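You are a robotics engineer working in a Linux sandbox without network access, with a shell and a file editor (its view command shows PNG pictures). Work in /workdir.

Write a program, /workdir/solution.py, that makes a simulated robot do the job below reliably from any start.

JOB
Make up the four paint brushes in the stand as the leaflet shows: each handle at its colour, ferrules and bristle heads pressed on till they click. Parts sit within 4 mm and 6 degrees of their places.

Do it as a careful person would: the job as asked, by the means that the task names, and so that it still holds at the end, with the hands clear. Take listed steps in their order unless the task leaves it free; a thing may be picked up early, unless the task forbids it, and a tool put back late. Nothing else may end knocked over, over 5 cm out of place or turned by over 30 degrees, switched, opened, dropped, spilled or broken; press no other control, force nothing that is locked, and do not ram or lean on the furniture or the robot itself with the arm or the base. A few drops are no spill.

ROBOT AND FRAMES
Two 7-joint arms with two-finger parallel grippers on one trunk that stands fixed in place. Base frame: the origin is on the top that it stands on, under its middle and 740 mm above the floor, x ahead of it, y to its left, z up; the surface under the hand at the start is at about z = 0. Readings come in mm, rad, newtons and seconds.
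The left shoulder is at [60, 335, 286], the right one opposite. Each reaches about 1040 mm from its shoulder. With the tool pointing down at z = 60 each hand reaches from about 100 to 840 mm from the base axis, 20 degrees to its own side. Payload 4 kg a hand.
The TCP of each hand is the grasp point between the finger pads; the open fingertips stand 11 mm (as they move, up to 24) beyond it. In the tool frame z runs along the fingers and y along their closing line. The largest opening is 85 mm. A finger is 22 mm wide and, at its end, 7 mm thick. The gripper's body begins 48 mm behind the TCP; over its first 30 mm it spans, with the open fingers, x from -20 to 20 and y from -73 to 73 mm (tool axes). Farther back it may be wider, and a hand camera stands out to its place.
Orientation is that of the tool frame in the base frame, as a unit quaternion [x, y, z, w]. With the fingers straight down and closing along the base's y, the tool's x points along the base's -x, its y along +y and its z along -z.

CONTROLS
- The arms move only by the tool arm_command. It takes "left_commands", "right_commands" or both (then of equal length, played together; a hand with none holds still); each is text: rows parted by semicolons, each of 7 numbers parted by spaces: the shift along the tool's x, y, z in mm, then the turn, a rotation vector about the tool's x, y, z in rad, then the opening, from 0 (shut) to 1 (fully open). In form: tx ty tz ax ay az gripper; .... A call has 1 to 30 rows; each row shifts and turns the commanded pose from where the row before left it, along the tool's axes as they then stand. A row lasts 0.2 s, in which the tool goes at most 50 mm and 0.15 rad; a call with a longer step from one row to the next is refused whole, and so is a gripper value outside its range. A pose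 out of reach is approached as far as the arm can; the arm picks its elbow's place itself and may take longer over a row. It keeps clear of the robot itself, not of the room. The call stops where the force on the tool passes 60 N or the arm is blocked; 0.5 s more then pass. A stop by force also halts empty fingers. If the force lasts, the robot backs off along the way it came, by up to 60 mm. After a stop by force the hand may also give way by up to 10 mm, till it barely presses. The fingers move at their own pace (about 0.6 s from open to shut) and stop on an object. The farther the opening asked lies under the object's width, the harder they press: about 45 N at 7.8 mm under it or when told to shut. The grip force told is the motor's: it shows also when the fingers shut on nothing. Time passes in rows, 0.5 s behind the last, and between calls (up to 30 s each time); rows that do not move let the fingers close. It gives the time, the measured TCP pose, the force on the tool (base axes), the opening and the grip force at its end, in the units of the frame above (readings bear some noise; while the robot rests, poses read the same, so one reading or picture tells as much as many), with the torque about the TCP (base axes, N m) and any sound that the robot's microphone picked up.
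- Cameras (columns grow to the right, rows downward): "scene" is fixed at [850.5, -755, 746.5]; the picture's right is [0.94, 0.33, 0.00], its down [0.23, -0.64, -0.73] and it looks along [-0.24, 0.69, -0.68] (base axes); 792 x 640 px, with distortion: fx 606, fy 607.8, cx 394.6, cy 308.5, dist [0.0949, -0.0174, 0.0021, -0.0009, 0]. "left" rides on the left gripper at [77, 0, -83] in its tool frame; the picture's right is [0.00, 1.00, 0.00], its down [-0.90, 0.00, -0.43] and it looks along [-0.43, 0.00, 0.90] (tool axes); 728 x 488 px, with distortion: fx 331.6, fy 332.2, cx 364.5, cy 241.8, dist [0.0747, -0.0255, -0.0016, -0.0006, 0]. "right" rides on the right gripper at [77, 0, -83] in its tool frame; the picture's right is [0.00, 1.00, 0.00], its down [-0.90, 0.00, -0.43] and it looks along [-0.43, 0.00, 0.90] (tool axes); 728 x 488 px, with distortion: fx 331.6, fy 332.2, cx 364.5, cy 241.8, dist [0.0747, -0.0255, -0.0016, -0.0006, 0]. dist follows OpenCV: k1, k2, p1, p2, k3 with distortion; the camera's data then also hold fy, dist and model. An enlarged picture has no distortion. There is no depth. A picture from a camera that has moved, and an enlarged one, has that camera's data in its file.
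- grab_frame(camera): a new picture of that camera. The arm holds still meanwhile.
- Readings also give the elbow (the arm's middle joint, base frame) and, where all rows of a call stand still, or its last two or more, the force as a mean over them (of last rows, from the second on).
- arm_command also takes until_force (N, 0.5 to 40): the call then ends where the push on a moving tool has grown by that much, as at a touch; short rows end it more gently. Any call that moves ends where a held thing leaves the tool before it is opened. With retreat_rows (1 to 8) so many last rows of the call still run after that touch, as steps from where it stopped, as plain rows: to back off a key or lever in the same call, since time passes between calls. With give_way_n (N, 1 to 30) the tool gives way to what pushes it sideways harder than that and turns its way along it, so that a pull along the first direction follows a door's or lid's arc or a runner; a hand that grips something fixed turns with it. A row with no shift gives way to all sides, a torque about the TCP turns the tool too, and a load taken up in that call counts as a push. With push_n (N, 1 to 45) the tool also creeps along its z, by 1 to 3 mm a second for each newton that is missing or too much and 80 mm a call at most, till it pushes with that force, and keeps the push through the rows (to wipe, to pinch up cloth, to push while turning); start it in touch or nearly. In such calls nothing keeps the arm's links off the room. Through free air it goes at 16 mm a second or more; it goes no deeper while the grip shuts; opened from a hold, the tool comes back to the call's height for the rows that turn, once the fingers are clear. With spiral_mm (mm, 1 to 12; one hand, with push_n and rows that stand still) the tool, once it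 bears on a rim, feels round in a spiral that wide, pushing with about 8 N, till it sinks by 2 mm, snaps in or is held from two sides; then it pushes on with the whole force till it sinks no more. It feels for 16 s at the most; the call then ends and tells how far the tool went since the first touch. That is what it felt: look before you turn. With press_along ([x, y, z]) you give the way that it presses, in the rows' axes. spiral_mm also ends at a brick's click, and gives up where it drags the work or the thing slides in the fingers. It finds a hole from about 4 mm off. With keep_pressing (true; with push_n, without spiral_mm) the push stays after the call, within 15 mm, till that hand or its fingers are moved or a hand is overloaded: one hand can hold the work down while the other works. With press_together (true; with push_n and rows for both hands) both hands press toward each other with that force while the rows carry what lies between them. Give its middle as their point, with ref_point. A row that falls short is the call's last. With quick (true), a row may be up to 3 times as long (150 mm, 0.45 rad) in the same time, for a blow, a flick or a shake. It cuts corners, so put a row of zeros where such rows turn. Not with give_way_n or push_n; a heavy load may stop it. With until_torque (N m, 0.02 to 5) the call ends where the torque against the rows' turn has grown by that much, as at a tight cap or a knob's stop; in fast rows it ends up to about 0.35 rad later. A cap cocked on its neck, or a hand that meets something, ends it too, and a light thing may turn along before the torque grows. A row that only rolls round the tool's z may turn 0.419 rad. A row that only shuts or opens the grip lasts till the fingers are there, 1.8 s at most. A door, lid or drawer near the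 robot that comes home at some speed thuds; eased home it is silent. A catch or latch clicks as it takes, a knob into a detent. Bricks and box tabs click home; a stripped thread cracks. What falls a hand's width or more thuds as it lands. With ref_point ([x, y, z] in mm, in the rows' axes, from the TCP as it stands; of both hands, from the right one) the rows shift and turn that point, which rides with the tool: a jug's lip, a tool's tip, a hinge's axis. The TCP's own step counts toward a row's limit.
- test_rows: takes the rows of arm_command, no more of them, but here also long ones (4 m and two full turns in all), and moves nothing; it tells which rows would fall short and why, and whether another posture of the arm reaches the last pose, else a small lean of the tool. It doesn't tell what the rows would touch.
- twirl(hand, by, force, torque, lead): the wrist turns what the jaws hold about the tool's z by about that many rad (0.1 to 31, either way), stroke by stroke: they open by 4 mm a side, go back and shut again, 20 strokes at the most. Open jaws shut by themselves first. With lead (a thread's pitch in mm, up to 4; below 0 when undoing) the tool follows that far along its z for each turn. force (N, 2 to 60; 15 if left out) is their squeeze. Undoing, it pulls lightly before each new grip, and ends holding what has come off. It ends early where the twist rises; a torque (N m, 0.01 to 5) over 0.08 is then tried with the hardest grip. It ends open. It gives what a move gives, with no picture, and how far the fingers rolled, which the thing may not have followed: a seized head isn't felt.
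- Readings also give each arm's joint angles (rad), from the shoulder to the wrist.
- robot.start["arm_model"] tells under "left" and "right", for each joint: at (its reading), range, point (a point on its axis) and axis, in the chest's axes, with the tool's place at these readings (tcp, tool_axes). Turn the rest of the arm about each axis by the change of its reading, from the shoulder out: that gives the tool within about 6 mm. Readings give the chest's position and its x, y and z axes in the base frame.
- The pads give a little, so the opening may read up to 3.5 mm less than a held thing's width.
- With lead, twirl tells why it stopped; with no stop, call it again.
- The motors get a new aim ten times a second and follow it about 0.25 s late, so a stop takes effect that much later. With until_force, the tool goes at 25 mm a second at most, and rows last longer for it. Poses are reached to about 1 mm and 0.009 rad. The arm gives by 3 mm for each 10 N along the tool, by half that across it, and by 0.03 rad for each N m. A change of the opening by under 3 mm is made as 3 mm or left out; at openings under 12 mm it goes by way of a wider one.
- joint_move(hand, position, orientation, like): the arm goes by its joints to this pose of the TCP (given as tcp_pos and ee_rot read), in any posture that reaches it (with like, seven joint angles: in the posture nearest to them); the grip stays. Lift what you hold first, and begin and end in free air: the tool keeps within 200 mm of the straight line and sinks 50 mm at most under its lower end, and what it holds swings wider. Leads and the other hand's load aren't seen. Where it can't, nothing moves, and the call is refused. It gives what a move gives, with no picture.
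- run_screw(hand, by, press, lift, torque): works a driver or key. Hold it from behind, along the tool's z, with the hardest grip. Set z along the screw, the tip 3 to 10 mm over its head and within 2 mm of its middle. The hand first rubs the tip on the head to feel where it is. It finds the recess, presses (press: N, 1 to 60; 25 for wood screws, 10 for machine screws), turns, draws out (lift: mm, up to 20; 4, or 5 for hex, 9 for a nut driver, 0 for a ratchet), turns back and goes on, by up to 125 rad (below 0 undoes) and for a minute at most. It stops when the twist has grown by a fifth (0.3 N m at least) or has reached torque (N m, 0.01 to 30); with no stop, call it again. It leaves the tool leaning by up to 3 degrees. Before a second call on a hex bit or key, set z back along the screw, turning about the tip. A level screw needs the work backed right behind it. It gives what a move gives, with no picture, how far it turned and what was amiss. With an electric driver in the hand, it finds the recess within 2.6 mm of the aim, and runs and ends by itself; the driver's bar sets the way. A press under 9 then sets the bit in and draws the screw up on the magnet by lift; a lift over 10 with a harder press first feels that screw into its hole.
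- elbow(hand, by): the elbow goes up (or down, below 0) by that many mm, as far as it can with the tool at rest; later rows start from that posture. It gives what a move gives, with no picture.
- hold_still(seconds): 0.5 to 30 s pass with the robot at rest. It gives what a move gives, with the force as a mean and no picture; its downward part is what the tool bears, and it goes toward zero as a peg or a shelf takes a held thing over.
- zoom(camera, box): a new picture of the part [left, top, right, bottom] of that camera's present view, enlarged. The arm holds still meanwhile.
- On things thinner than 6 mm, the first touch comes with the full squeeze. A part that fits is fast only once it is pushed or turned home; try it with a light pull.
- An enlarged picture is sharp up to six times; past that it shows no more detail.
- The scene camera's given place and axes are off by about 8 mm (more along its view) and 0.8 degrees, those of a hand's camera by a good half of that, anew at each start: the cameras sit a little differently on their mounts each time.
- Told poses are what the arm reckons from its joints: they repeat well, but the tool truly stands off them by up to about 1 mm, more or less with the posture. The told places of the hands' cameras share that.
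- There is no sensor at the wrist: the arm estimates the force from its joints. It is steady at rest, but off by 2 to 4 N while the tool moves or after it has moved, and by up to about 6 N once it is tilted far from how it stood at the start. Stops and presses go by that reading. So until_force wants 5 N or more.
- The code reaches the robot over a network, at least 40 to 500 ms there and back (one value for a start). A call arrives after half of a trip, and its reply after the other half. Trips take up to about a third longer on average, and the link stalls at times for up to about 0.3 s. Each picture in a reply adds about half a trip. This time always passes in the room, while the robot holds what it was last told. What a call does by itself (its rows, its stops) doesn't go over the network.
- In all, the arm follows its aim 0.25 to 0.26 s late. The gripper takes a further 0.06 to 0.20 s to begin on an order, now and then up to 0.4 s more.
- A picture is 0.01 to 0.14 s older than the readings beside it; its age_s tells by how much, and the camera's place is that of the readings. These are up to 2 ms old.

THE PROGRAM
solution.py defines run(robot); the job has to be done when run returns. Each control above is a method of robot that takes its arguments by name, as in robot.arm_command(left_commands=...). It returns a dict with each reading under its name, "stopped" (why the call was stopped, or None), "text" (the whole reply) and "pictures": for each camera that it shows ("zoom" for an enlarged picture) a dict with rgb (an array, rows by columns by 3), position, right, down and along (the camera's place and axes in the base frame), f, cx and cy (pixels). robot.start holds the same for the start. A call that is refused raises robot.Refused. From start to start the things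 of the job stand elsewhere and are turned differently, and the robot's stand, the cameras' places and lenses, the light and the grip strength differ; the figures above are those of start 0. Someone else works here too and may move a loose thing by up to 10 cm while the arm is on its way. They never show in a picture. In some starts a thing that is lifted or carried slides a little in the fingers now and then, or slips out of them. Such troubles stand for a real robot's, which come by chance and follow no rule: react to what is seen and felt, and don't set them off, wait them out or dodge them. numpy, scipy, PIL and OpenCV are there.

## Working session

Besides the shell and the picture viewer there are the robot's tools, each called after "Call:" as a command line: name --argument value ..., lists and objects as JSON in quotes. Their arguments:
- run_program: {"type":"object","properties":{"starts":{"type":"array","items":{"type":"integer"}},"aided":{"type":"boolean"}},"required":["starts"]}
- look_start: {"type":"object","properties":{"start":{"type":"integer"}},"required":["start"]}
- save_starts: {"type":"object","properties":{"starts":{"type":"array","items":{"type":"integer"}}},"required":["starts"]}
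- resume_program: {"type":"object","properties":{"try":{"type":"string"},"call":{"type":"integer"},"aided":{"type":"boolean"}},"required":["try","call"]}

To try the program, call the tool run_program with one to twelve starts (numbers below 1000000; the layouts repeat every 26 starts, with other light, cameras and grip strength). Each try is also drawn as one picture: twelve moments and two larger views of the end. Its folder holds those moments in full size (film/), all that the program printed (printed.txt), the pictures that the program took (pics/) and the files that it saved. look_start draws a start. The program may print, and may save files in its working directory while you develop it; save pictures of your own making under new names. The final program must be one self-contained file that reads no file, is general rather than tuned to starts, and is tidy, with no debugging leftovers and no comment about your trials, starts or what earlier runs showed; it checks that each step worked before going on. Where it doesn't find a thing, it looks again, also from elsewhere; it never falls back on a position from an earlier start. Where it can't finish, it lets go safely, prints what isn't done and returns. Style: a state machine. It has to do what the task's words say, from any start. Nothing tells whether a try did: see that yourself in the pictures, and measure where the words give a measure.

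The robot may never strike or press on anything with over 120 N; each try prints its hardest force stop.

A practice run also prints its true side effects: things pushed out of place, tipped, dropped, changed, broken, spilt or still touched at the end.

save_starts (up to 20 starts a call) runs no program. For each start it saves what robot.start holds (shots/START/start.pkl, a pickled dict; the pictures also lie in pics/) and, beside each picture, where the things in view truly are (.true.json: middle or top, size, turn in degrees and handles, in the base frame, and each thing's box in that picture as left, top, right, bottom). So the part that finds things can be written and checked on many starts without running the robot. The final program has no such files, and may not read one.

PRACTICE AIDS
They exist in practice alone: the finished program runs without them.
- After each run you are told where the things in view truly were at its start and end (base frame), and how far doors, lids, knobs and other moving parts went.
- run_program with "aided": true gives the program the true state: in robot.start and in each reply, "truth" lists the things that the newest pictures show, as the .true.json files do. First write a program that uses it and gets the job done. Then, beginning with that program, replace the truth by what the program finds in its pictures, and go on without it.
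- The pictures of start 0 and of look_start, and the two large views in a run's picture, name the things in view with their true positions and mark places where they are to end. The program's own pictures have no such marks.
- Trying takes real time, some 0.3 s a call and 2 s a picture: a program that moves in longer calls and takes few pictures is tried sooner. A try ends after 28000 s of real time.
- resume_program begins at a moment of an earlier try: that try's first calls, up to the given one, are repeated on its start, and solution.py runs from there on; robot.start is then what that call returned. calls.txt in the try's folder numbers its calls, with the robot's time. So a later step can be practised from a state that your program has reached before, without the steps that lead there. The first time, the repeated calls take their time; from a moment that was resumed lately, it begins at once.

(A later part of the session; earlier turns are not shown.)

```bash
cd /workdir && cat src/a_geometry.py && cat src/f_planner.py
```

```text
"""Make up four paint brushes in their stand: handles, then ferrules, then bristle heads.

A part that lies flat is picked up by its sides and passed to the other hand, which
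takes it from its top end by its faces; a part that stands is taken that way at once.
All poses come from fitting edge models of the things to the cameras' pictures.
Lengths are in mm; poses are 4 x 4 matrices, in the base frame unless said otherwise.
"""
import copy
import itertools
from contextlib import suppress
from dataclasses import dataclass, replace
from enum import Enum, auto
from functools import cached_property, lru_cache

import cv2
import numpy as np
from scipy.ndimage import gaussian_filter1d
from scipy.optimize import least_squares
from scipy.spatial import ConvexHull
from scipy.spatial.transform import Rotation


# ---------------------------------------------------------------- geometry

X, Y, Z = np.eye(3)
inv = np.linalg.inv
norm = np.linalg.norm


def pose(rotation=None, origin=(0, 0, 0)):
    result = np.eye(4)
    if rotation is not None:
        result[:3, :3] = rotation
    result[:3, 3] = origin
    return result


def shift(x=0.0, y=0.0, z=0.0):
    return pose(None, (x, y, z))


def rotation(vector):
    return cv2.Rodrigues(np.array(vector, float))[0]


def turn(axis, degrees):
    return pose(rotation(np.radians(degrees) * np.asarray(axis)))


def unit(vectors):
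    return vectors / (norm(vectors, axis=-1, keepdims=True) + 1e-12)


def cross(a, b):
    """As numpy's, but quick on small arrays."""
    a, b, next_axes, last_axes = np.asarray(a), np.asarray(b), (1, 2, 0), (2, 0, 1)
    return a.take(next_axes, -1) * b.take(last_axes, -1) - a.take(last_axes, -1) * b.take(next_axes, -1)


def turn_onto(a, b):
    """The least turn that takes one direction to another."""
    return pose(rotation(unit(cross(a, b)) * np.arctan2(norm(cross(a, b)), a @ b)))


def frame(z, y, origin=(0, 0, 0)):
    """The pose with this z axis, and its y axis as near to y as can be."""
    z = unit(np.asarray(z, float))
    x = unit(cross(y, z))
    return pose(np.column_stack([x, cross(z, x), z]), origin)


def moved(transform, points):
    return np.asarray(points, float) @ transform[:3, :3].T + transform[:3, 3]


def from_step(step):
    """The pose of six numbers: a shift and a rotation vector."""
    return pose(rotation(step[3:]), step[:3])


def to_step(transform):
    return np.r_[transform[:3, 3], Rotation.from_matrix(transform[:3, :3]).as_rotvec()]


def spread(mm, degrees):
    """Standard deviations of a step; each argument is one number or three."""
    return np.r_[np.broadcast_to(mm, 3), np.radians(np.broadcast_to(degrees, 3))]


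def distance(a, b):
    """How far two poses lie apart, in mm and degrees."""
    step = to_step(inv(a) @ b)
    return np.array([norm(step[:3]), np.degrees(norm(step[3:]))])


def between(a, b, share):
    step = to_step(inv(a) @ b)
    return a @ from_step(step * share)


def evenly(stops, count, weights=1.0):
    """So many evenly spaced points of the line through these stops."""
    marks = np.r_[0, (norm(np.diff(stops, axis=0) * weights, axis=1) + 1e-9).cumsum()]
    wanted = np.linspace(0, marks[-1], count)
    return np.column_stack([np.interp(wanted, marks, column) for column in np.transpose(stops)])


class Boxes:
    """A set of oriented boxes, for clearances and lines of sight."""

    def __init__(self, middles, axes, halves):
        self.middles, self.axes, self.halves = middles, axes, halves

    @classmethod
    def of(cls, *spans):
        """Axis-aligned boxes, each given as (x0, x1, y0, y1, z0, z1)."""
        spans = np.array(spans, float).reshape(-1, 3, 2)
        return cls(spans.mean(2), np.tile(np.eye(3), (len(spans), 1, 1)), np.ptp(spans, axis=2) / 2)

    @classmethod
    def union(cls, sets):
        return sum(sets, cls.of())

    def at(self, transform):
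        return Boxes(moved(transform, self.middles), transform[:3, :3] @ self.axes, self.halves)

    def grown(self, by):
        return Boxes(self.middles, self.axes, self.halves + by)

    def __add__(self, other):
        return Boxes(np.concatenate([self.middles, other.middles]), np.concatenate([self.axes, other.axes]),
                     np.concatenate([self.halves, other.halves]))

    def corners(self, count=2):
        """The corners, or a grid of so many points along each side."""
        signs = np.stack(np.meshgrid(*[np.linspace(-1, 1, count)] * 3), -1).reshape(-1, 3)
        offsets = np.einsum("bij,bcj->bci", self.axes, signs * self.halves[:, None])
        return (self.middles[:, None] + offsets).reshape(-1, 3)

    def gap(self, other, far=60.0):
        """A lower bound of the least distance to the other boxes, below 0 where they overlap."""
        apart = other.middles[None] - self.middles[:, None]
        reach = norm(self.halves, axis=1)[:, None] + norm(other.halves, axis=1)
        i, j = np.nonzero(norm(apart, axis=2) - reach < far)
        if not len(i):
            return far
        a, b = self.axes[i], other.axes[j]
        rows_a, rows_b = a.transpose(0, 2, 1), b.transpose(0, 2, 1)
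        across = cross(rows_a[:, :, None], rows_b[:, None]).reshape(-1, 9, 3)
        across = np.where(norm(across, axis=2, keepdims=True) > 1e-3, unit(across), rows_a[:, :1])
        ways = np.concatenate([rows_a, rows_b, across], axis=1)
        gaps = (np.abs(ways @ apart[i, j][..., None]) - np.abs(ways @ a) @ self.halves[i][..., None]
                - np.abs(ways @ b) @ other.halves[j][..., None])
        return min(far, gaps.max(axis=1).min())

    def hide(self, points, eye):
        """Which of the points cannot be seen from the eye."""
        start = np.einsum("pbi,bij->pbj", points[:, None] - self.middles, self.axes)
        ray = np.einsum("pi,bij->pbj", eye - points, self.axes) + 1e-9
        first, second = (-self.halves - start) / ray, (self.halves - start) / ray
        enter, leave = np.minimum(first, second).max(2), np.maximum(first, second).min(2)
        return ((np.maximum(enter, 0) < leave) & (leave < 1)).any(1)



# ---------------------------------------------------------------- planning

CLEARANCE, WIDE_BERTH, ELBOW_ROOM = 25.0, 55.0, 65.0
TABLE_FRONT, LEAFLET_FOOT = 255.0, -170.0
ABOVE_HOVER = shift(z=30)


@dataclass
class Hold:
    """A way to hold a part: the tool's pose in the part's frame, and the width between the pads."""
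    cost: float
    tool: np.ndarray
    width: float

    @property
    def spot(self):
        """The point of the part that lies between the pads."""
        return moved(self.tool, (tip_reach(self.width) - 7) * Z)


@dataclass
class Grasp:
    """A hold for one arm, with the opening to come in with and the way back to where the tips are clear."""
    cost: float
    arm: Arm
    part: Part
    hold: Hold
    opening: float
    standoff: float
    direct: bool

    def tool(self, back=0.0):
        return self.part.pose @ self.hold.tool @ shift(z=-back)


def cheapest(options, extra_cost):
    """The (total cost, option) that is least; options are (cost, ...) tuples. None if none will do."""
    best = None
    for option in sorted(options, key=lambda option: option[0]):
        if best and option[0] >= best[0] - 0.35:
            break
        total = option[0] + extra_cost(*option[1:])
        if total < (best[0] if best else np.inf):
            best = (total, *option[1:])
    return best


def holds_at(cost, point, down, closing, width, tilts, beyond=lambda tilt: 8):
    """Holds that tilt about the closing line through a point, the tips `beyond(tilt)` past it."""
    return [Hold(cost + (tilt / 25) ** 2, shift(*point) @ turn(closing, tilt) @ frame(down, side * closing)
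                 @ shift(z=beyond(np.radians(tilt)) - tip_reach(width)), width)
            for tilt in tilts for side in (1, -1)]


def top_holds(part):
    """Holds by the faces from the top end: the ones for seating a part."""
    return [hold for k, height in enumerate(part.kind.top_holds)
            for hold in holds_at(k, (height + 9) * Z, -Z, Y, part.kind.thickness, range(-32, 33, 8), lambda tilt: 9)]


def flat_holds(part, up):
    """Holds by the sides or the ends, from the face that is up: the ones for a part that lies flat."""
    kind = part.kind
    places = [(0.4 * k, z * Z, X, part.width, 54) for k, z in enumerate(kind.side_holds)]
    if kind is HANDLE:
        places.append((3, NECK_HEIGHT * Z, X, NECK_WIDTH, 54))
    else:
        places += [(abs(x) / 30, x * X + part.shape.height / 2 * Z, Z, kind.length, 54 if kind is FERRULE else 18)
                   for x in np.array([0, -1, 1]) * (part.width / 2 - 11)]
    return [hold for cost, point, closing, width, slant in places for gap in (2.0, 4.5)
            for hold in holds_at(cost + 0.3 * (gap - 2), point, -up, closing, width, range(-slant, slant + 1, 9),
                                 lambda tilt: (kind.thickness / 2 - gap - 11 * abs(np.sin(tilt))) / np.cos(tilt))]


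def resting_holds(part):
    """The holds in which a part can be lifted from where it rests."""
    kind, height = part.kind, part.shape.height
    up = max((X, Y, Z, -X, -Y, -Z), key=lambda axis: part.pose[2, :3] @ axis)
    if part.seated or kind is HANDLE and up[2] > 0:
        return top_holds(part)
    if up[2] > 0:
        return top_holds(part) + holds_at(2, (height - 15) * Z, -Z, X, part.width, range(-54, 55, 18))
    if up[2] < 0:
        return (holds_at(0, 10 * Z, Z, X, part.width, (-35, -20, 20, 35))
                + holds_at(1, 1 * Z, Z, Y, kind.thickness, (-35, -20, 20, 35)))
    if up[0]:
        brink = up * (part.width / 2 - 10)
        if kind is HANDLE:
            by_tail = [hold for z in kind.side_holds
                       for hold in holds_at(0, 3 * up + z * Z, -up, Y, 15.5, range(-45, 46, 15))]
            return by_tail + holds_at(3, brink + 143 * Z, -up, Y, kind.thickness, range(-30, 31, 15))
        by_faces = [hold for cost, raised in ((0, 0), (0.8, 8))
                    for hold in holds_at(cost, brink + raised * up + 6 * Z, -up, Y, kind.thickness, range(-45, 46, 15))]
        return by_faces + holds_at(1, brink + height / 2 * Z, -up, Z, kind.length, range(-45, 46, 15))
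    return flat_holds(part, up)


def awkward_holds(part):
    """The resting holds set off the middle or leaning aside, for a part that lies close against something."""
    changes = [shift(x=6), shift(x=-6)] + [turn(X, lean) @ shift(z=-abs(lean) / 6) for lean in (-16, -8, 8, 16)]
    return [Hold(hold.cost, hold.tool @ pads @ change @ inv(pads), hold.width) for hold in resting_holds(part)
            for pads in [shift(z=tip_reach(hold.width) - 7)] for change in changes]


def hold_of(arm):
    return Hold(0.0, inv(arm.grip), arm.opening)


def is_top_hold(tool):
    return tool[2, 2] < -0.7 and abs(tool[1, 1]) > 0.9


def dangles(part, hold):
    """Whether this is a handle held from its top end, which cannot be laid flat on the board."""
    return part.kind is HANDLE and is_top_hold(hold.tool)


def standoff(part, hold):
    """How far back along the tool the fingertips are clear of the part."""
    return tip_reach(hold.width) + 14 - part.shape.body.at(inv(hold.tool)).corners()[:, 2].min()


def fall_risk(points):
    """How bad it would be to lose a part at these points of the board's frame: it may bounce out of reach."""
    front, _, height = np.transpose(points)
    return height / 100 + 30 * np.exp(-(2 * np.subtract.outer((TABLE_FRONT, LEAFLET_FOOT), front) / height) ** 2).sum(0)


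def swing(arm, goal, vias=(), count=None):
    """The (tool, elbow) along a way in joint space."""
    chain, weights = arm.chain, (1.5, 1.5, 1, 1.3, 1, 1, 0.5)
    if not (posture := chain.posture(goal)):
        raise NoWay(f"a pose is out of the {arm.name} arm's reach")
    stops = [chain.unflipped(arm.joints), *vias, posture[1]]
    errors = inv(chain.forward(stops[0])[0]) @ arm.tool, inv(chain.forward(stops[-1])[0]) @ goal
    count = count or int(norm(np.diff(stops, axis=0) * weights, axis=1).sum() / 0.08) + 3
    for share, joints in zip(np.linspace(0, 1, count), evenly(stops, count, weights)):
        tool, elbow = chain.forward(joints)
        yield tool @ between(*errors, share), elbow


def swept(arm, goal):
    """The room that an arm takes on its straight way to a pose."""
    return Boxes.union(hand_boxes(FULL_OPENING).at(tool) + arm.chain.links(tool, elbow)
                       for tool, elbow in itertools.islice(swing(arm, goal, count=6), 1, None))


def joint_ways(arm, goal, outset=()):
    """Ways in joint space, from the straight one to ever wider detours; they begin with the outset's postures."""
    chain, random = arm.chain, np.random.default_rng(0)
    start, end = (chain.unflipped(arm.joints), *outset)[-1], chain.posture(goal)[1]
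    lift = -np.eye(7)[1] * chain.signs[1]
    low, high = chain.limits[:, 0] + 0.15, chain.limits[:, 1] - 0.1
    low[[3, 5]] = 0.35
    detours = [()]
    for scatter in np.linspace(0, 0.45, 240):
        shares = np.sort(random.choice((0, 0, 0.3, 0.5, 0.7, 1, 1), 2))[:, None]
        vias = start + shares * (end - start) + random.uniform(0, 0.55, (2, 1)) * lift
        vias += scatter * random.normal(size=(2, 7)) * (1, 0.3, 0, 1, 0, 0.7, 0.7)
        detours.append(np.clip(vias, low, high))
    detours.sort(key=lambda vias: norm(np.diff([start, *vias, end], axis=0)[:, :6], axis=1).sum())
    return (swing(arm, goal, (*outset, *vias)) for vias in detours)


def escapes(arm, goal):
    """Ways that first draw straight back out of a tight spot."""
    back = -arm.tool[:3, 2]
    for length, way in itertools.product((120, 260), (back, Z, unit(back + Z), unit(back * (1, 1, 0.2)))):
        postures = [arm.chain.posture(shift(*way * gone) @ arm.tool) for gone in range(20, length + 1, 20)]
        if all(postures):
            yield from joint_ways(arm, goal, [joints for _, joints in postures])


def low_ways(arm, goal, board):
    """Ways for a load that run low along the board, the safest first; the elbow is None where the arm can't follow."""
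    turns = [tool[:3, :3] for tool, _ in swing(arm, goal, count=50)]
    start, end = moved(inv(board), (arm.tool[:3, 3], goal[:3, 3]))
    lines = [evenly([start, (first, start[1], height), (front, end[1], height),
                     (last, end[1], max(height, end[2])), end], len(turns))
             for front in (end[0], 60, 85, 120) for height in (start[2], 75, 100, 130, 170, 240, 320)
             for first in {start[0], front} for last in {end[0], front}]
    lines.sort(key=lambda line: norm(np.diff(line, axis=0), axis=1) @ (0.5 + fall_risk(line[1:])))

    def follow(line):
        joints = arm.joints
        for tool in map(pose, turns, moved(board, line)):
            posture = arm.chain.posture(tool)
            if not posture or np.abs(posture[1] - joints)[4:].max() > 1.5:
                yield tool, None
                return
            joints = posture[1]
            yield tool, arm.chain.forward(joints)[1]

    return map(follow, lines)


class Planner:
    """Chooses grasps, meeting places and ways that the arms can reach and that touch nothing.

    berth is the room that a hand with a load keeps round it.
    """

    def __init__(self, bench):
        self.bench = bench
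        self.berth = 18.0

    @staticmethod
    def links(arm, tool):
        posture = arm.chain.posture(tool)
        return arm.chain.links(tool, arm.chain.forward(posture[1])[1] if posture else arm.elbow)

    def effort(self, arm, *tools):
        """The cost of going through these nearby poses in one posture; infinite if out of reach."""
        postures = []
        for tool in tools:
            postures.append(arm.chain.posture(tool))
            if postures[-1] is None or abs(postures[-1][1][6] - postures[0][1][6]) > 1.5:
                return np.inf
        gap = self.links(arm, tools[0]).gap(self.bench.fixtures(), ELBOW_ROOM)
        return max(cost for cost, _ in postures) + (ELBOW_ROOM - gap) / 25 if gap > 15 else np.inf

    def free_effort(self, arm, tool, obstacles):
        """The cost of a pose in free air."""
        effort = self.effort(arm, tool)
        return effort if effort < np.inf and hand_boxes(FULL_OPENING).at(tool).gap(obstacles) > CLEARANCE else np.inf

    def hover(self, part):
        """Where a held part is measured before it is seated: above its place, and aside so as not to hide it."""
        return self.bench.place_of(part) @ shift(0, 24 if part.carrier else 0, part.kind.depth + 14)

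    def seating(self, arm, part, tool):
        """(cost, roll) of the better of the two ways round to seat a part held in a top hold, or None."""
        place, obstacles = self.bench.place_of(part), self.bench.obstacles(part)

        def effort(roll):
            if hand_boxes(part.kind.thickness).at(place @ roll @ tool).gap(obstacles) < 0.8:
                return np.inf
            return self.effort(arm, place @ shift(z=-15) @ roll @ tool, ABOVE_HOVER @ self.hover(part) @ roll @ tool)

        return cheapest([(0, np.eye(4)), (0, HALF_ROLL)], effort) if is_top_hold(tool) else None

    def takeovers(self, taker, part, hold):
        """(cost, hold) for each way to take a part over: to seat it or, if it dangles, to lay it down."""
        giver = hand_boxes(hold.width).at(hold.tool) + finger_boxes(round(min(hold.width + 12, 85))).at(hold.tool)
        back, options = dangles(part, hold), []
        for new in flat_holds(part, Y) + flat_holds(part, -Y) if back else top_holds(part):
            gap = hand_boxes(new.width + 14).at(new.tool).gap(giver)
            if gap > 1.2 and HAND_BODY.at(new.tool).gap(giver) > 4:
                onward = [0] if back else self.seating(taker, part, new.tool)
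                if onward:
                    options.append((new.cost + onward[0] + max(0, 3 - gap), new))
        return options

    def opening_for(self, part, hold, obstacles):
        """(cost, opening) with which the fingers get round the part best, or None; if they lean, it is wider."""
        tool = part.pose @ hold.tool
        supports = self.bench.supports()

        def crowding(opening):
            swept = hand_boxes(hold.width).at(tool) + Boxes.union(
                hand_boxes(opening).at(tool @ shift(z=-back)) for back in (0, 20, 45))
            if swept.gap(supports) < 0.9 or (gap := swept.at(shift(z=5)).gap(obstacles)) < 0.9:
                return np.inf
            return 0.5 * max(0, 5 - gap)

        span = hold.width + 18 * np.sort(np.abs(hold.tool[:3, 1]))[1]
        return cheapest([(cost, min(span + play, FULL_OPENING)) for cost, play in ((0, 16), (0.5, 9), (1.2, 5))],
                        crowding)

    def grasp(self, part, direct, obstacles=None, like=None):
        """The best grasp of a resting part; if direct, one from which it can be seated without a set-down."""
        obstacles = obstacles or self.bench.obstacles(part)

        def effort(arm, hold):
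            tool = part.pose @ hold.tool
            cost = self.effort(arm, tool, tool @ shift(z=-standoff(part, hold) - 25), shift(z=35) @ tool)
            if cost == np.inf or not (opening := self.opening_for(part, hold, obstacles)):
                return np.inf
            if direct and is_top_hold(hold.tool):
                cost += (self.seating(arm, part, hold.tool) or [np.inf])[0]
            elif direct:
                cost += min((cost for cost, _ in self.takeovers(self.bench.other(arm), part, hold)), default=np.inf)
            return cost + opening[0]

        def wariness(arm, hold):
            return sum(0.5 * (failure.arm is arm) + 0.7 * (norm(failure.hold.spot - hold.spot) < 10)
                       + (distance(failure.hold.tool, hold.tool) < (10, 15)).all() for failure in part.failures)

        for holds in (resting_holds,) if direct else (resting_holds, awkward_holds):
            options = [(hold.cost + wariness(arm, hold), arm, hold) for hold in holds(part) for arm in self.bench.arms
                       if not like or arm is like.arm and (distance(like.hold.tool, hold.tool) < (18, 12)).all()]
            if best := cheapest(options, effort):
                cost, arm, hold = best
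                opening = self.opening_for(part, hold, obstacles)[1]
                return Grasp(cost, arm, part, hold, opening, standoff(part, hold), direct)
        return None

    def lifted(self, arm):
        """The tool's pose with its load lifted: straight up, or on a slant from under something."""
        hand, others = arm.loaded_hand(), self.bench.part_boxes(arm.load)
        tools = [shift(*self.bench.board[:3, :3] @ (front, 0, 35)) @ arm.tool for front in (0, 15, -15, 35, -35)]
        return max(tools, key=lambda tool: hand.at(tool).gap(others, 2))

    def meeting(self, giver, part, hold):
        """(cost, the part's pose, the taker's hold) for a hand-over, low above the board if it can be; or None."""
        bench, taker = self.bench, self.bench.other(giver)
        obstacles = bench.obstacles(part)
        wish = moved(inv(bench.board), (part.middle + bench.place_of(part)[:3, 3]) / 2)[1]
        spots = [(fall_risk(spot) / 1.5 + abs(spot[1] - wish) / 400, moved(bench.board, spot))
                 for spot in itertools.product((30, 90, 130), range(-240, 241, 80), (65, 105, 150, 220, 320))]
        turns = [(abs(yaw) / 90 + abs(pitch) / 60 + lean / 60, turn(Z, yaw) @ turn(Y, -lean) @ turn(X, pitch))
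                 for yaw in range(-66, 67, 22) for pitch in (0, -20, 20) for lean in (0, 20, 40)]
        options = []
        takeovers = sorted(self.takeovers(taker, part, hold), key=lambda option: option[0])
        for cost, new in takeovers[:4 if dangles(part, hold) else 2]:
            ways = hold.tool[:3, 2], new.tool[:3, 2]
            between_hands = frame(ways[0] + ways[1], ways[0] - ways[1], part.shape.height / 2 * Z)
            facing = frame(-Z, taker.side * Y) @ inv(between_hands)
            options += [(cost + spot_cost + turn_cost, spot, turned, facing, new)
                        for spot_cost, spot in spots for turn_cost, turned in turns]

        def effort(spot, turned, facing, new):
            place, cost, links = shift(*spot) @ turned @ facing, 0.0, []
            for arm, held in ((taker, new), (giver, hold)):
                tools = place @ held.tool, place @ held.tool @ shift(z=-standoff(part, held) - 25)
                cost += self.effort(arm, *tools)
                hand = hand_boxes(held.width + 14)
                if cost == np.inf or any(hand.at(tool).gap(obstacles) < self.berth for tool in tools):
                    return np.inf
                links.append(self.links(arm, tools[0]))
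            clear = part.shape.body.at(place).gap(obstacles) > self.berth and links[0].gap(links[1]) > 48
            return cost if clear else np.inf

        best = cheapest(options, effort)
        return best and (best[0], shift(*best[1]) @ best[2] @ best[3], best[4])

    def set_down_pose(self, arm, part, hold):
        """A free place on the board for a held part, if possible one from which it can be seated; or None."""
        bench, tool = self.bench, hold.tool
        obstacles = bench.obstacles(part)
        others = bench.part_boxes(part) + RACK.at(bench.board) + STAND.body.at(bench.stand)
        rests = [rest.pose @ roll for rest in part.shape.rests for roll in (np.eye(4), HALF_ROLL)]
        if dangles(part, hold):
            rests = [shift(z=3) @ STANDING @ turn(X, 50)]
        elif part.kind is FERRULE:
            rests.append(STANDING @ shift(z=part.shape.height) @ turn(X, 180))
        hand = hand_boxes(min(arm.opening + 12, FULL_OPENING)).at(tool)

        def effort(place):
            if part.shape.body.at(place).gap(others) < 12 or hand.at(shift(z=6) @ place).gap(obstacles) < 4:
                return np.inf
            cost = self.effort(arm, place @ tool, shift(z=50) @ place @ tool, place @ tool @ shift(z=-70))
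            if cost < np.inf:
                grasp = self.grasp(replace(part, pose=place), True, obstacles)
                cost += grasp.cost / 3 if grasp else 6
            return cost

        for rest in sorted(rests, key=lambda rest: (rest @ tool)[2, 2] - 0.45 * abs(rest[2, 1])):
            centred = shift(*-moved(rest, part.shape.height / 2 * Z)[:2]) @ rest
            places = [bench.board @ shift(front, along) @ turn(Z, yaw) @ centred
                      for front in (92, 130, 20) for along in range(-300, 301, 50) for yaw in range(0, 360, 45)]
            if best := cheapest([(norm(place[:2, 3] - (560, 0)) / 100 + distance(place, part.pose)[1] / 200, place)
                                 for place in places], effort):
                return best[1]
        return None

    def viewpoint(self, arm, target, range_, yaw, tilts):
        """A tool pose from which the hand's camera has the target in the free middle of its picture, or None."""
        aim = self.bench.board @ shift(*target) @ turn(Z, yaw) @ frame(-Z, -X)
        inward = unit(cross(Z, arm.chain.shoulder - aim[:3, 3])) @ aim[:3, :3]
        tool = shift(z=-range_) @ turn(X, -13) @ inv(arm.camera.mount)
        options = [(abs(tilt - tilts[0]) / 15, aim @ turn(inward, tilt) @ tool) for tilt in tilts]
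        obstacles = self.bench.obstacles()
        best = cheapest(options, lambda tool: self.free_effort(arm, tool, obstacles))
        return best[1] if best and best[0] < 3.5 else None

    def parking(self, arm, keep_clear):
        """A pose aside from which the hand's camera sees the stand and which leaves the scene camera's view free."""
        bench = self.bench
        target = moved(bench.stand, 150 * Z)
        watched = Boxes.of((-10, 10, -170, 170, 70, 250), (-80, 220, -400, 380, 10, 40)).at(bench.board).corners(5)
        obstacles = bench.obstacles(arm.load) + Boxes.of((-80, 200, -250, 250, 0, 700)).at(bench.board)
        other, options = bench.other(arm).boxes(), []
        for eye in itertools.product(range(150, 691, 90), np.arange(300, 781, 80) * arm.side, (440,)):
            outward = unit((eye - target) * (1, 1, 0))
            down = unit(-Z - 0.35 * outward)
            for roll in (0, -40, 40):
                tool = frame(down, cross(down, outward), eye) @ turn(Z, roll) @ shift(*-arm.camera.mount[:3, 3])
                options.append((norm(eye - target) / 300 + abs(roll) / 80, tool))

        def effort(tool):
            cost = self.free_effort(arm, tool, obstacles)
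            boxes = hand_boxes(FULL_OPENING).at(tool) + self.links(arm, tool)
            if cost == np.inf or boxes.gap(keep_clear + other) < CLEARANCE:
                return np.inf
            crowding = (ELBOW_ROOM + 15 - boxes.gap(keep_clear, ELBOW_ROOM + 15)) / 15
            return cost + crowding + 12 * boxes.hide(watched, bench.scene.pose[:3, 3]).mean()

        best = cheapest(options, effort)

    def route(self, arm, goal):
        """Tool poses along a way that keeps clear of everything, and of the brushes even if the load slides down."""
        bench, chain = self.bench, arm.chain
        other = bench.other(arm).boxes()
        obstacles, fixtures = bench.obstacles(arm.load) + other, bench.fixtures() + other
        hand, brushes = arm.loaded_hand(), bench.brush_boxes().at(shift(z=LONGEST_SLIDE))

        def clearance(tool, elbow):
            gap = min(hand.at(tool).gap(obstacles), chain.links(tool, elbow).gap(fixtures))
            if arm.load:
                gap = min(gap, TABLE_FRONT - CLEARANCE - moved(inv(bench.board), tool[:3, 3])[0],
                          arm.load.shape.body.at(tool @ arm.grip).gap(brushes) + 10)
            return gap

        ends = list(swing(arm, goal, count=2))
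        places, gaps = np.array([tool[:3, 3] for tool, _ in ends]), np.array([clearance(*end) for end in ends])
        gaps = np.minimum(gaps - 3, 0.7 * gaps)

        def if_clear(way, wanted, widening):
            """The way's tool poses, if its clearance widens from that of its ends to the one wanted."""
            tools = []
            for tool, elbow in itertools.islice(way, 1, None):
                needed = min(wanted, *gaps + widening * norm(places - tool[:3, 3], axis=1))
                if elbow is None or clearance(tool, elbow) < needed:
                    return None
                tools.append(tool)
            return tools

        def usual_ways():
            if arm.load:
                yield from low_ways(arm, goal, bench.board)
            yield from joint_ways(arm, goal)

        berth = self.berth - 1 if arm.load else max(self.berth, CLEARANCE)
        rounds = (berth, 0.2, usual_ways()), (10, 0.2, usual_ways()), (10, 0.04, escapes(arm, goal))
        for wanted, widening, ways in rounds:
            for way in ways:
                if tools := if_clear(way, wanted, widening):
                    return tools
        raise NoWay(f"no clear way for the {arm.name} arm")
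```

```bash
cd /workdir && cat src/g_machine.py; cat /tmp/peek.py; head -7 /tmp/e1.py; cat build.py
```

```text
# ---------------------------------------------------------------- the state machine

class State(Enum):
    FIND_STAND = auto()
    UNFOLD = auto()
    CALIBRATE = auto()
    SURVEY = auto()
    CHOOSE = auto()
    SKIP = auto()
    APPROACH = auto()
    PICK = auto()
    CARRY = auto()
    HAND_OVER = auto()
    SET_DOWN = auto()
    ALIGN = auto()
    INSERT = auto()
    PRESS = auto()
    LET_GO = auto()
    VERIFY = auto()
    REGRIP = auto()
    FINAL_CHECK = auto()
    RECOVER = auto()
    GIVE_UP = auto()
    STOP = auto()
    DONE = auto()


MOST_TROUBLES, MOST_SURVEYS, MOST_REGRIPS, MOST_STEPS = 25, 5, 2, 400
LOOKOUTS = ((400, 430, 400), (450, 220, 430), (560, 260, 400))
CALIBRATION_VIEWS = ((0, 260, 0), (-80, 330, 0), (0, 220, 25), (80, 330, 0), (140, 280, 0), (-140, 280, 0))
# For each round of a search: (front, along) of the spot on the board, the camera's range and its yaw.
SURVEY_VIEWS = (((70, 215, 470, 0),),
                ((110, 110, 330, 0), (90, 350, 330, 0)),
                ((120, 120, 380, 70), (20, 420, 380, -40)),
                ((-30, 130, 420, -70), (170, 330, 300, 40)))


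class Job:
    """Each state is the method of that name, which returns the next state."""

    def __init__(self, robot):
        self.robot = robot
        self.bench = Bench(robot)
        self.planner = Planner(self.bench)
        self.part = self.arm = self.grasp = None
        self.steps = self.troubles = self.surveys = self.misses = 0
        self.given_up = False

    def run(self):
        state = State.FIND_STAND
        while state is not State.DONE:
            self.steps += 1
            if self.steps > MOST_STEPS or self.troubles > MOST_TROUBLES:
                state = State.GIVE_UP
            dev_state(self, state)  #DEV
            try:
                state = getattr(self, state.name.lower())()
            except (Trouble, self.robot.Refused) as trouble:
                print(f"{state.name}: {trouble}")
                self.troubles += 1
                if isinstance(trouble, Bump):
                    self.troubles += MOST_TROUBLES // 3
                    self.planner.berth = WIDE_BERTH
                state = State.RECOVER

    # Getting about

    def travel(self, arm, goal):
        if (distance(arm.tool, goal) < (12, 6)).all():
            return arm.settle(goal)
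        tools, joints = self.planner.route(arm, goal), arm.chain.posture(goal)[1]
        arm.parked = False
        for stretch in np.array_split(tools, 1 + int(abs(joints[6] - arm.joints[6]) / 1.5)):
            arm.move(*stretch, pace=32.0 if arm.load else 45.0)
            arm.raise_elbow()
        if (distance(arm.tool, goal) > (8, 3)).any() and not arm.take_posture(goal, joints):
            raise Trouble(f"the {arm.name} arm fell short")

    def park(self, arm, keep_clear=Boxes.of()):
        if not arm.parked or arm.boxes().gap(keep_clear, ELBOW_ROOM) < ELBOW_ROOM:
            goal = self.planner.parking(arm, keep_clear)
            if goal is None:
                raise NoWay(f"no room for the {arm.name} arm")
            self.travel(arm, goal)
            arm.parked = True

    def park_both(self):
        for arm in sorted(self.bench.arms, key=lambda arm: arm.side * arm.tool[1, 3]):
            self.park(arm)

    def reach(self, arm, goal):
        """Travel, with the other arm out of the way."""
        self.park(self.bench.other(arm), swept(arm, goal))
        self.travel(arm, goal)

    def visit(self, arm, *view):
        """Bring a hand's camera to a viewpoint, if it can get there."""
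        tool = self.planner.viewpoint(arm, *view)
        if tool is None:
            return False
        arm.set_jaws(FULL_OPENING)
        try:
            self.reach(arm, tool)
        except NoWay:
            return False
        arm.settle(tool, 1.5)
        return True

    # Finding things

    def find_stand(self):
        bench = self.bench
        for lookout in (None, *LOOKOUTS):
            for arm in bench.arms if lookout else ():
                self.travel(arm, frame(-Z, Y, np.multiply(lookout, (1, arm.side, 1))))
            for camera in bench.cameras:
                if found := sight_stand(bench.look(camera)):
                    bench.board = bench.stand = levelled(found.pose)
                    return State.UNFOLD
        raise Trouble("the stand does not show")

    def unfold(self):
        """Bring the arms into the elbow-up posture that the plans count on."""
        for arm in self.bench.arms:
            arm.raise_elbow()
            aloft = shift(z=max(0, 420 - arm.tool[2, 3])) @ arm.tool
            if abs(arm.joints[0]) > np.pi / 2 and (posture := arm.chain.posture(aloft)):
                arm.move(aloft)
                arm.take_posture(aloft, posture[1])
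        return State.CALIBRATE

    def calibrate(self):
        """See the stand from several sides, to learn its place and how the cameras truly sit."""
        bench, sightings = self.bench, []
        for arm in bench.arms:
            for yaw, range_, tilt in CALIBRATION_VIEWS:
                there = self.visit(arm, STAND_TOP * Z, range_, yaw, (tilt, tilt + 10, tilt - 10))
                if there and (sighting := bench.sighting(arm.camera, 20)):
                    sightings.append(sighting)
            if sum(camera is arm.camera for camera, _, _ in sightings) < 2:
                raise Trouble(f"the stand does not show from the {arm.name} hand")
        bench.calibrate_hands(sightings)
        self.park_both()
        bench.calibrate_scene()
        return State.SURVEY

    def survey(self):
        """Look over the board for the missing parts, from other places each time."""
        bench, views = self.bench, []
        spots = SURVEY_VIEWS[self.surveys % len(SURVEY_VIEWS)]
        if self.surveys:
            self.park_both()
            bench.locate_leaflet()
        self.surveys += 1
        for arm, (front, along, range_, yaw) in itertools.product(bench.arms, spots):
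            target = np.array([front, along * arm.side, BOARD_TOP])
            if self.visit(arm, target, range_, yaw * arm.side, (0, 8, 16, 24, 32, -8, -16)):
                views.append(bench.look(arm.camera, bench.patch(*target[:2], 0.39 * range_, 0.54 * range_), 0.7))
        self.park_both()
        views += [bench.look(bench.scene, bench.patch(65, along, 185, 170), 0.7) for along in (280, 0, -280)]
        bench.refresh([view for view in views if view])
        return State.CHOOSE

    def choose(self):
        """Take the easiest part of the leaflet's present step, or move aside one that is in its way."""
        bench = self.bench
        loose, due = bench.loose_parts(), bench.due_parts()
        if not due:
            return State.FINAL_CHECK
        found = [part for part in loose if part.pose is not None]
        if self.surveys < 2 and any(part.pose is None and not part.skipped for part in loose):
            return State.SURVEY
        due = [part for part in due if part in found]
        near = [part for part in found if any(part is not mate and part.boxes().gap(mate.boxes()) < 30 for mate in due)]
        for parts, direct in ((due, True), (due, False), (near, False)):
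            grasps = [grasp for part in parts if (grasp := self.planner.grasp(part, direct))]
            if grasps:
                on_stand = [grasp for grasp in grasps if grasp.part.middle[2] > STAND_TOP]
                self.grasp = min(on_stand or grasps, key=lambda grasp: grasp.cost + len(grasp.part.failures))
                self.part, self.arm = self.grasp.part, self.grasp.arm
                return State.APPROACH
        return State.SURVEY if self.surveys < MOST_SURVEYS else State.SKIP

    def skip(self):
        """Leave out the parts that cannot be found or reached, and what goes onto them."""
        due = self.bench.due_parts()
        for part in self.bench.parts:
            part.skipped |= part in due or bool(part.carrier and part.carrier.skipped)
        self.surveys = 0
        return State.CHOOSE

    # Picking up

    def approach(self):
        """Go to the part and look again, since it may have been moved."""
        bench, part, arm = self.bench, self.part, self.arm
        expected = part.pose
        self.reach(arm, self.grasp.tool(self.grasp.standoff + 25))
        arm.set_jaws(self.grasp.opening)
        if not bench.track(part, bench.views(part.boxes().grown(14), arm)):
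            bench.look_round(arm)
        elif (distance(expected, part.pose) < (12, 12)).all():
            if grasp := self.planner.grasp(part, self.grasp.direct, like=self.grasp):
                self.grasp = grasp
                return State.PICK
            part.failures += (self.grasp,)
        return State.CHOOSE

    def pick(self):
        part, arm, grasp = self.part, self.arm, self.grasp
        arm.set_jaws(grasp.opening)
        arm.way_out = grasp.tool(grasp.standoff + 25)
        arm.settle(grasp.tool(grasp.standoff - 4))
        left = arm.feel(grasp.tool(), 8)
        if left > 4:
            raise Trouble(f"the {arm.name} hand met something {left:.0f} mm short of the {part.name}")
        if left > 1:
            arm.settle(arm.tool @ shift(z=-1.5))
        arm.take(part, grasp.hold.width)
        arm.way_out = self.planner.lifted(arm)
        arm.back_out()
        self.misses = 0
        return State.CARRY

    def carry(self):
        """Decide where the held part goes next."""
        part, arm = self.part, self.arm
        if part not in self.bench.due_parts() or self.misses > 5:
            return State.HAND_OVER if dangles(part, hold_of(arm)) and self.misses < 9 else State.SET_DOWN
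        return State.ALIGN if self.planner.seating(arm, part, inv(arm.grip)) else State.HAND_OVER

    def sees_load(self, views):
        """Measure the grip; a load that twice does not show is all but out of the fingers, and gets laid down."""
        if not (shown := self.bench.measure_grip(self.arm, views)):
            print(f"The {self.part.name} does not show where the {self.arm.name} hand took it.")
            self.misses += 3
        return shown

    def hand_over(self):
        """Pass the part to the other hand: from a hold by its sides to one from its top end, or back."""
        bench, part, giver = self.bench, self.part, self.arm
        taker = bench.other(giver)
        meeting = self.planner.meeting(giver, part, hold_of(giver))
        if not meeting:
            return State.SET_DOWN
        _, place, hold = meeting
        taker.set_jaws(hold.width + 14)
        try:
            self.reach(giver, giver.carrying(place))
            self.travel(taker, place @ hold.tool @ shift(z=-standoff(part, hold) - 15))
        except NoWay:
            return State.SET_DOWN
        if not self.sees_load(bench.meeting_views(giver)):
            return State.CARRY
        holds = [(cost + distance(hold.tool, option.tool)[1] / 10, option)
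                 for cost, option in self.planner.takeovers(taker, part, hold_of(giver))
                 if (distance(place @ hold.tool, part.pose @ option.tool) < (15, 14)).all()]
        best = cheapest(holds, lambda option: self.planner.effort(taker, part.pose @ option.tool))
        if not best:
            self.misses += 1
            return State.CARRY
        hold = best[1]
        goal = part.pose @ hold.tool
        taker.way_out = goal @ shift(z=-standoff(part, hold) - 15)
        taker.settle(goal @ shift(z=4 - standoff(part, hold)))
        if (left := taker.feel(goal, 7)) > 3:
            raise Trouble(f"the {taker.name} hand met something {left:.0f} mm short of the {part.name}")
        taker.take(part, hold.width)
        taker.way_out, giver.way_out = None, giver.tool @ shift(z=-standoff(part, hold_of(giver)) - 25)
        self.arm, self.misses = taker, 0
        giver.release(giver.opening + 12)
        giver.back_out()
        return State.CARRY

    def set_down(self):
        """Lay the held part on a free spot of the board."""
        part, arm = self.part, self.arm
        place = self.planner.set_down_pose(arm, part, hold_of(arm))
        if place is None:
            raise Trouble(f"no room to lay the {part.name} down")
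        self.reach(arm, arm.carrying(shift(z=50) @ place))
        arm.way_out = arm.tool
        arm.feel(arm.carrying(shift(z=-4) @ place), 6)
        arm.way_out = arm.tool @ shift(z=-standoff(part, hold_of(arm)) - 25)
        arm.release(arm.opening + 12)
        arm.back_out()
        part.failures += (self.grasp,)
        self.bench.look_round(arm)
        return State.CHOOSE

    # Seating

    def align(self):
        """Hold the part over its place, and measure both it and what it goes onto."""
        bench, part, arm = self.bench, self.part, self.arm
        _, roll = self.planner.seating(arm, part, inv(arm.grip))
        arm.grip = arm.grip @ roll
        hover = self.planner.hover(part)
        self.reach(arm, arm.carrying(ABOVE_HOVER @ hover))
        arm.way_out = arm.tool
        if free := arm.feel(arm.carrying(hover), 8) < 4:
            arm.settle(arm.carrying(hover))
        views = bench.views(bench.joint_region(part), arm, 2 + (self.misses > 0))
        shown = self.sees_load(views)
        bench.measure_carrier(part, views)
        if not shown or (distance(part.pose, self.planner.hover(part)) > (6, 4)).any():
            self.misses += 0.5 if shown or free else 3
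            arm.way_out = shift(z=max(0, (hover - part.pose)[2, 3])) @ arm.way_out
            arm.back_out()
            return State.CARRY
        return State.INSERT

    def insert(self):
        """Lower the part until it touches; if that is early, look whether it is on the rim or past it."""
        bench, part, arm = self.bench, self.part, self.arm
        seat, depth = bench.seat_of(part), part.kind.depth
        arm.clicked = False
        arm.way_out = arm.carrying(seat @ shift(z=depth + 14))
        arm.move(arm.way_out)
        arm.settle(arm.carrying(seat @ shift(z=depth + 6)), 0.5)
        arm.feel(arm.carrying(seat @ shift(z=-9)), 8, pace=4.0)
        dev_log("insert", bench.seat_gap(part), arm.force)  #DEV
        if bench.seat_gap(part) > part.kind.entered and self.misses >= 2:
            arm.push(10, spiral_mm=4)
            dev_log("spiral", bench.seat_gap(part), arm.force)  #DEV
        if bench.seat_gap(part) > part.kind.entered and not arm.clicked:
            views = bench.views(bench.joint_region(part), arm, 3)
            shown = bench.measure_grip(arm, views)
            bench.measure_carrier(part, views)
            if not shown or bench.seat_gap(part) > depth - 3.5:
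                raise Trouble(f"the {part.name} came down on the rim")
        if bench.seat_gap(part) < -6 and not arm.clicked:
            raise Trouble(f"the {part.name} met nothing at its place")
        return State.PRESS

    def press(self):
        """A ferrule or a head has to click; a handle only has to reach the bottom of its socket."""
        part, arm = self.part, self.arm
        if part.carrier:
            arm.press_home(floor=part.level + 4)
        elif self.bench.seat_gap(part) > part.kind.entered:
            for force in (15, 25, 6):
                arm.push(force)
            if self.bench.seat_gap(part) > part.kind.entered:
                raise Trouble(f"the {part.name} stuck in its socket")
        return State.LET_GO

    def let_go(self):
        """Stand the brush straight and open the hand."""
        part, arm = self.part, self.arm
        place = self.bench.place_of(part)
        part.seated, part.home = True, arm.clicked or not part.carrier
        arm.move(arm.carrying(shift(z=(part.pose - place)[2, 3]) @ place))
        dev_log("let go", arm.force, arm.tool[:3, 3])  #DEV
        arm.way_out = arm.tool @ shift(z=-standoff(part, hold_of(arm)) - 25)
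        arm.release(arm.opening + 16)
        arm.back_out()
        return State.VERIFY

    def verify(self):
        bench, part = self.bench, self.part
        if not bench.measure_seated(part, bench.views(part.boxes().grown(14), self.arm)):
            self.park_both()
            bench.follow_stand()
            if not bench.measure_seated(part, bench.views(part.boxes().grown(14), count=3)):
                bench.forget(part)
                raise Trouble(f"the {part.name} is not at its place")
        self.surveys, self.arm.wary = 0, False
        return State.CHOOSE if part.home or part.regrips >= MOST_REGRIPS else State.REGRIP

    def regrip(self):
        """Take hold of a part on its brush again, to press it home or to stand the brush straight."""
        part = self.part
        part.regrips += 1
        grasp = self.planner.grasp(part, False)
        if not grasp:
            raise Trouble(f"no room to take hold of the {part.name} again")
        self.arm = arm = grasp.arm
        arm.set_jaws(grasp.opening)
        self.reach(arm, grasp.tool(grasp.standoff + 25))
        arm.way_out = arm.tool
        arm.settle(grasp.tool(grasp.standoff - 4))
        arm.feel(grasp.tool(), 8)
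        arm.take(part, grasp.hold.width)
        arm.clicked = part.home
        return State.PRESS

    def final_check(self):
        """With the hands clear, see that each brush stands whole and straight."""
        bench = self.bench
        self.park_both()
        for self.part in bench.parts:
            part = self.part
            if part.kind is HEAD and part.seated:
                views = bench.views((part.boxes() + part.carrier.boxes()).grown(12), count=3)
                if not bench.measure_seated(part, views):
                    if bench.follow_stand():
                        return State.FINAL_CHECK
                    bench.forget(part)
                    return State.SURVEY
                if (distance(part.pose, bench.place_of(part)) > (2.4, 4)).any() and part.regrips < MOST_REGRIPS:
                    return State.REGRIP
        self.report()
        return State.DONE

    def report(self):
        undone = [part.name for part in self.bench.parts if not part.home]
        print("Not home: " + ", ".join(undone) if undone else "All four brushes are made up.")

    # When things go wrong

    def recover(self):
        """Get the hands back into free air, and go on from what they still hold."""
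        bench = self.bench
        self.misses += 1
        readings = self.robot.hold_still(seconds=0.5)
        for arm in sorted(bench.arms, key=lambda arm: arm.load is not None):
            arm.read(readings)
            if arm is self.arm and arm.opening < 4:
                arm.load = None
                bench.forget(self.part)
            if arm.asked == 0 and (not arm.load or arm.load.seated):
                arm.release(arm.opening + 12)
            arm.back_out()
        if not bench.calibrated:
            return State.FIND_STAND
        if self.arm and self.arm.load:
            return State.CARRY
        if self.grasp:
            self.grasp.part.failures += (self.grasp,)
            bench.look_round(self.arm)
            if self.part.pose is None and self.part in bench.due_parts():
                self.park_both()
                bench.look_in_place(self.part)
                if self.part.seated:
                    return State.REGRIP
        return State.CHOOSE

    def give_up(self):
        """Leave the rest undone, lay down what is held and clear the hands; if that fails too, stop."""
        self.steps = self.troubles = 0
        if self.given_up or not self.bench.calibrated:
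            return State.STOP
        self.given_up = True
        for part in self.bench.parts:
            part.skipped, part.regrips = True, MOST_REGRIPS
        return State.RECOVER

    def stop(self):
        """Lower what is still held onto whatever is under it, and take the hand off it."""
        for arm in self.bench.arms:
            if arm.load:
                with suppress(Trouble, self.robot.Refused):
                    arm.feel(shift(z=-arm.tool[2, 3]) @ arm.tool, 6)
                    arm.release(arm.opening + 12)
                    arm.move(arm.tool @ shift(z=-80), pace=20.0)
        self.report()
        return State.DONE


def run(robot):
    Job(robot).run()
import pickle
def run(robot):
    s=robot.start
    for a in ('left','right'): print(a,s[a+'_tcp_pos'],s[a+'_ee_rot'],s[a+'_joint angles'],s[a+'_elbow'],s[a+'_width'])
    print([l[:250] for l in s['text'].split('\n') if l and not l.startswith(('left_','right_','chest','clock'))])
import sys; sys.path.insert(0,'/workdir')
def edit(f,*pairs):
    p='/workdir/src/'+f+'.py'; s=open(p).read()
    for a,b in zip(pairs[::2],pairs[1::2]):
        assert s.count(a)==1,(s.count(a),a)
        s=s.replace(a,b)
    open(p,'w').write(s)
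import sys,glob,re
parts=[open(f).read().strip('\n') for f in sorted(glob.glob('/workdir/src/*.py'))]
s='\n\n\n'.join(parts)+'\n'
if 'final' in sys.argv: s=''.join(l for l in s.splitlines(True) if not l.rstrip().endswith('#DEV'))
else: s+=open('/workdir/dev/hooks.py').read()
open('/workdir/solution.py','w').write(s);compile(s,'solution.py','exec');print(len(s.splitlines()),'lines')
```

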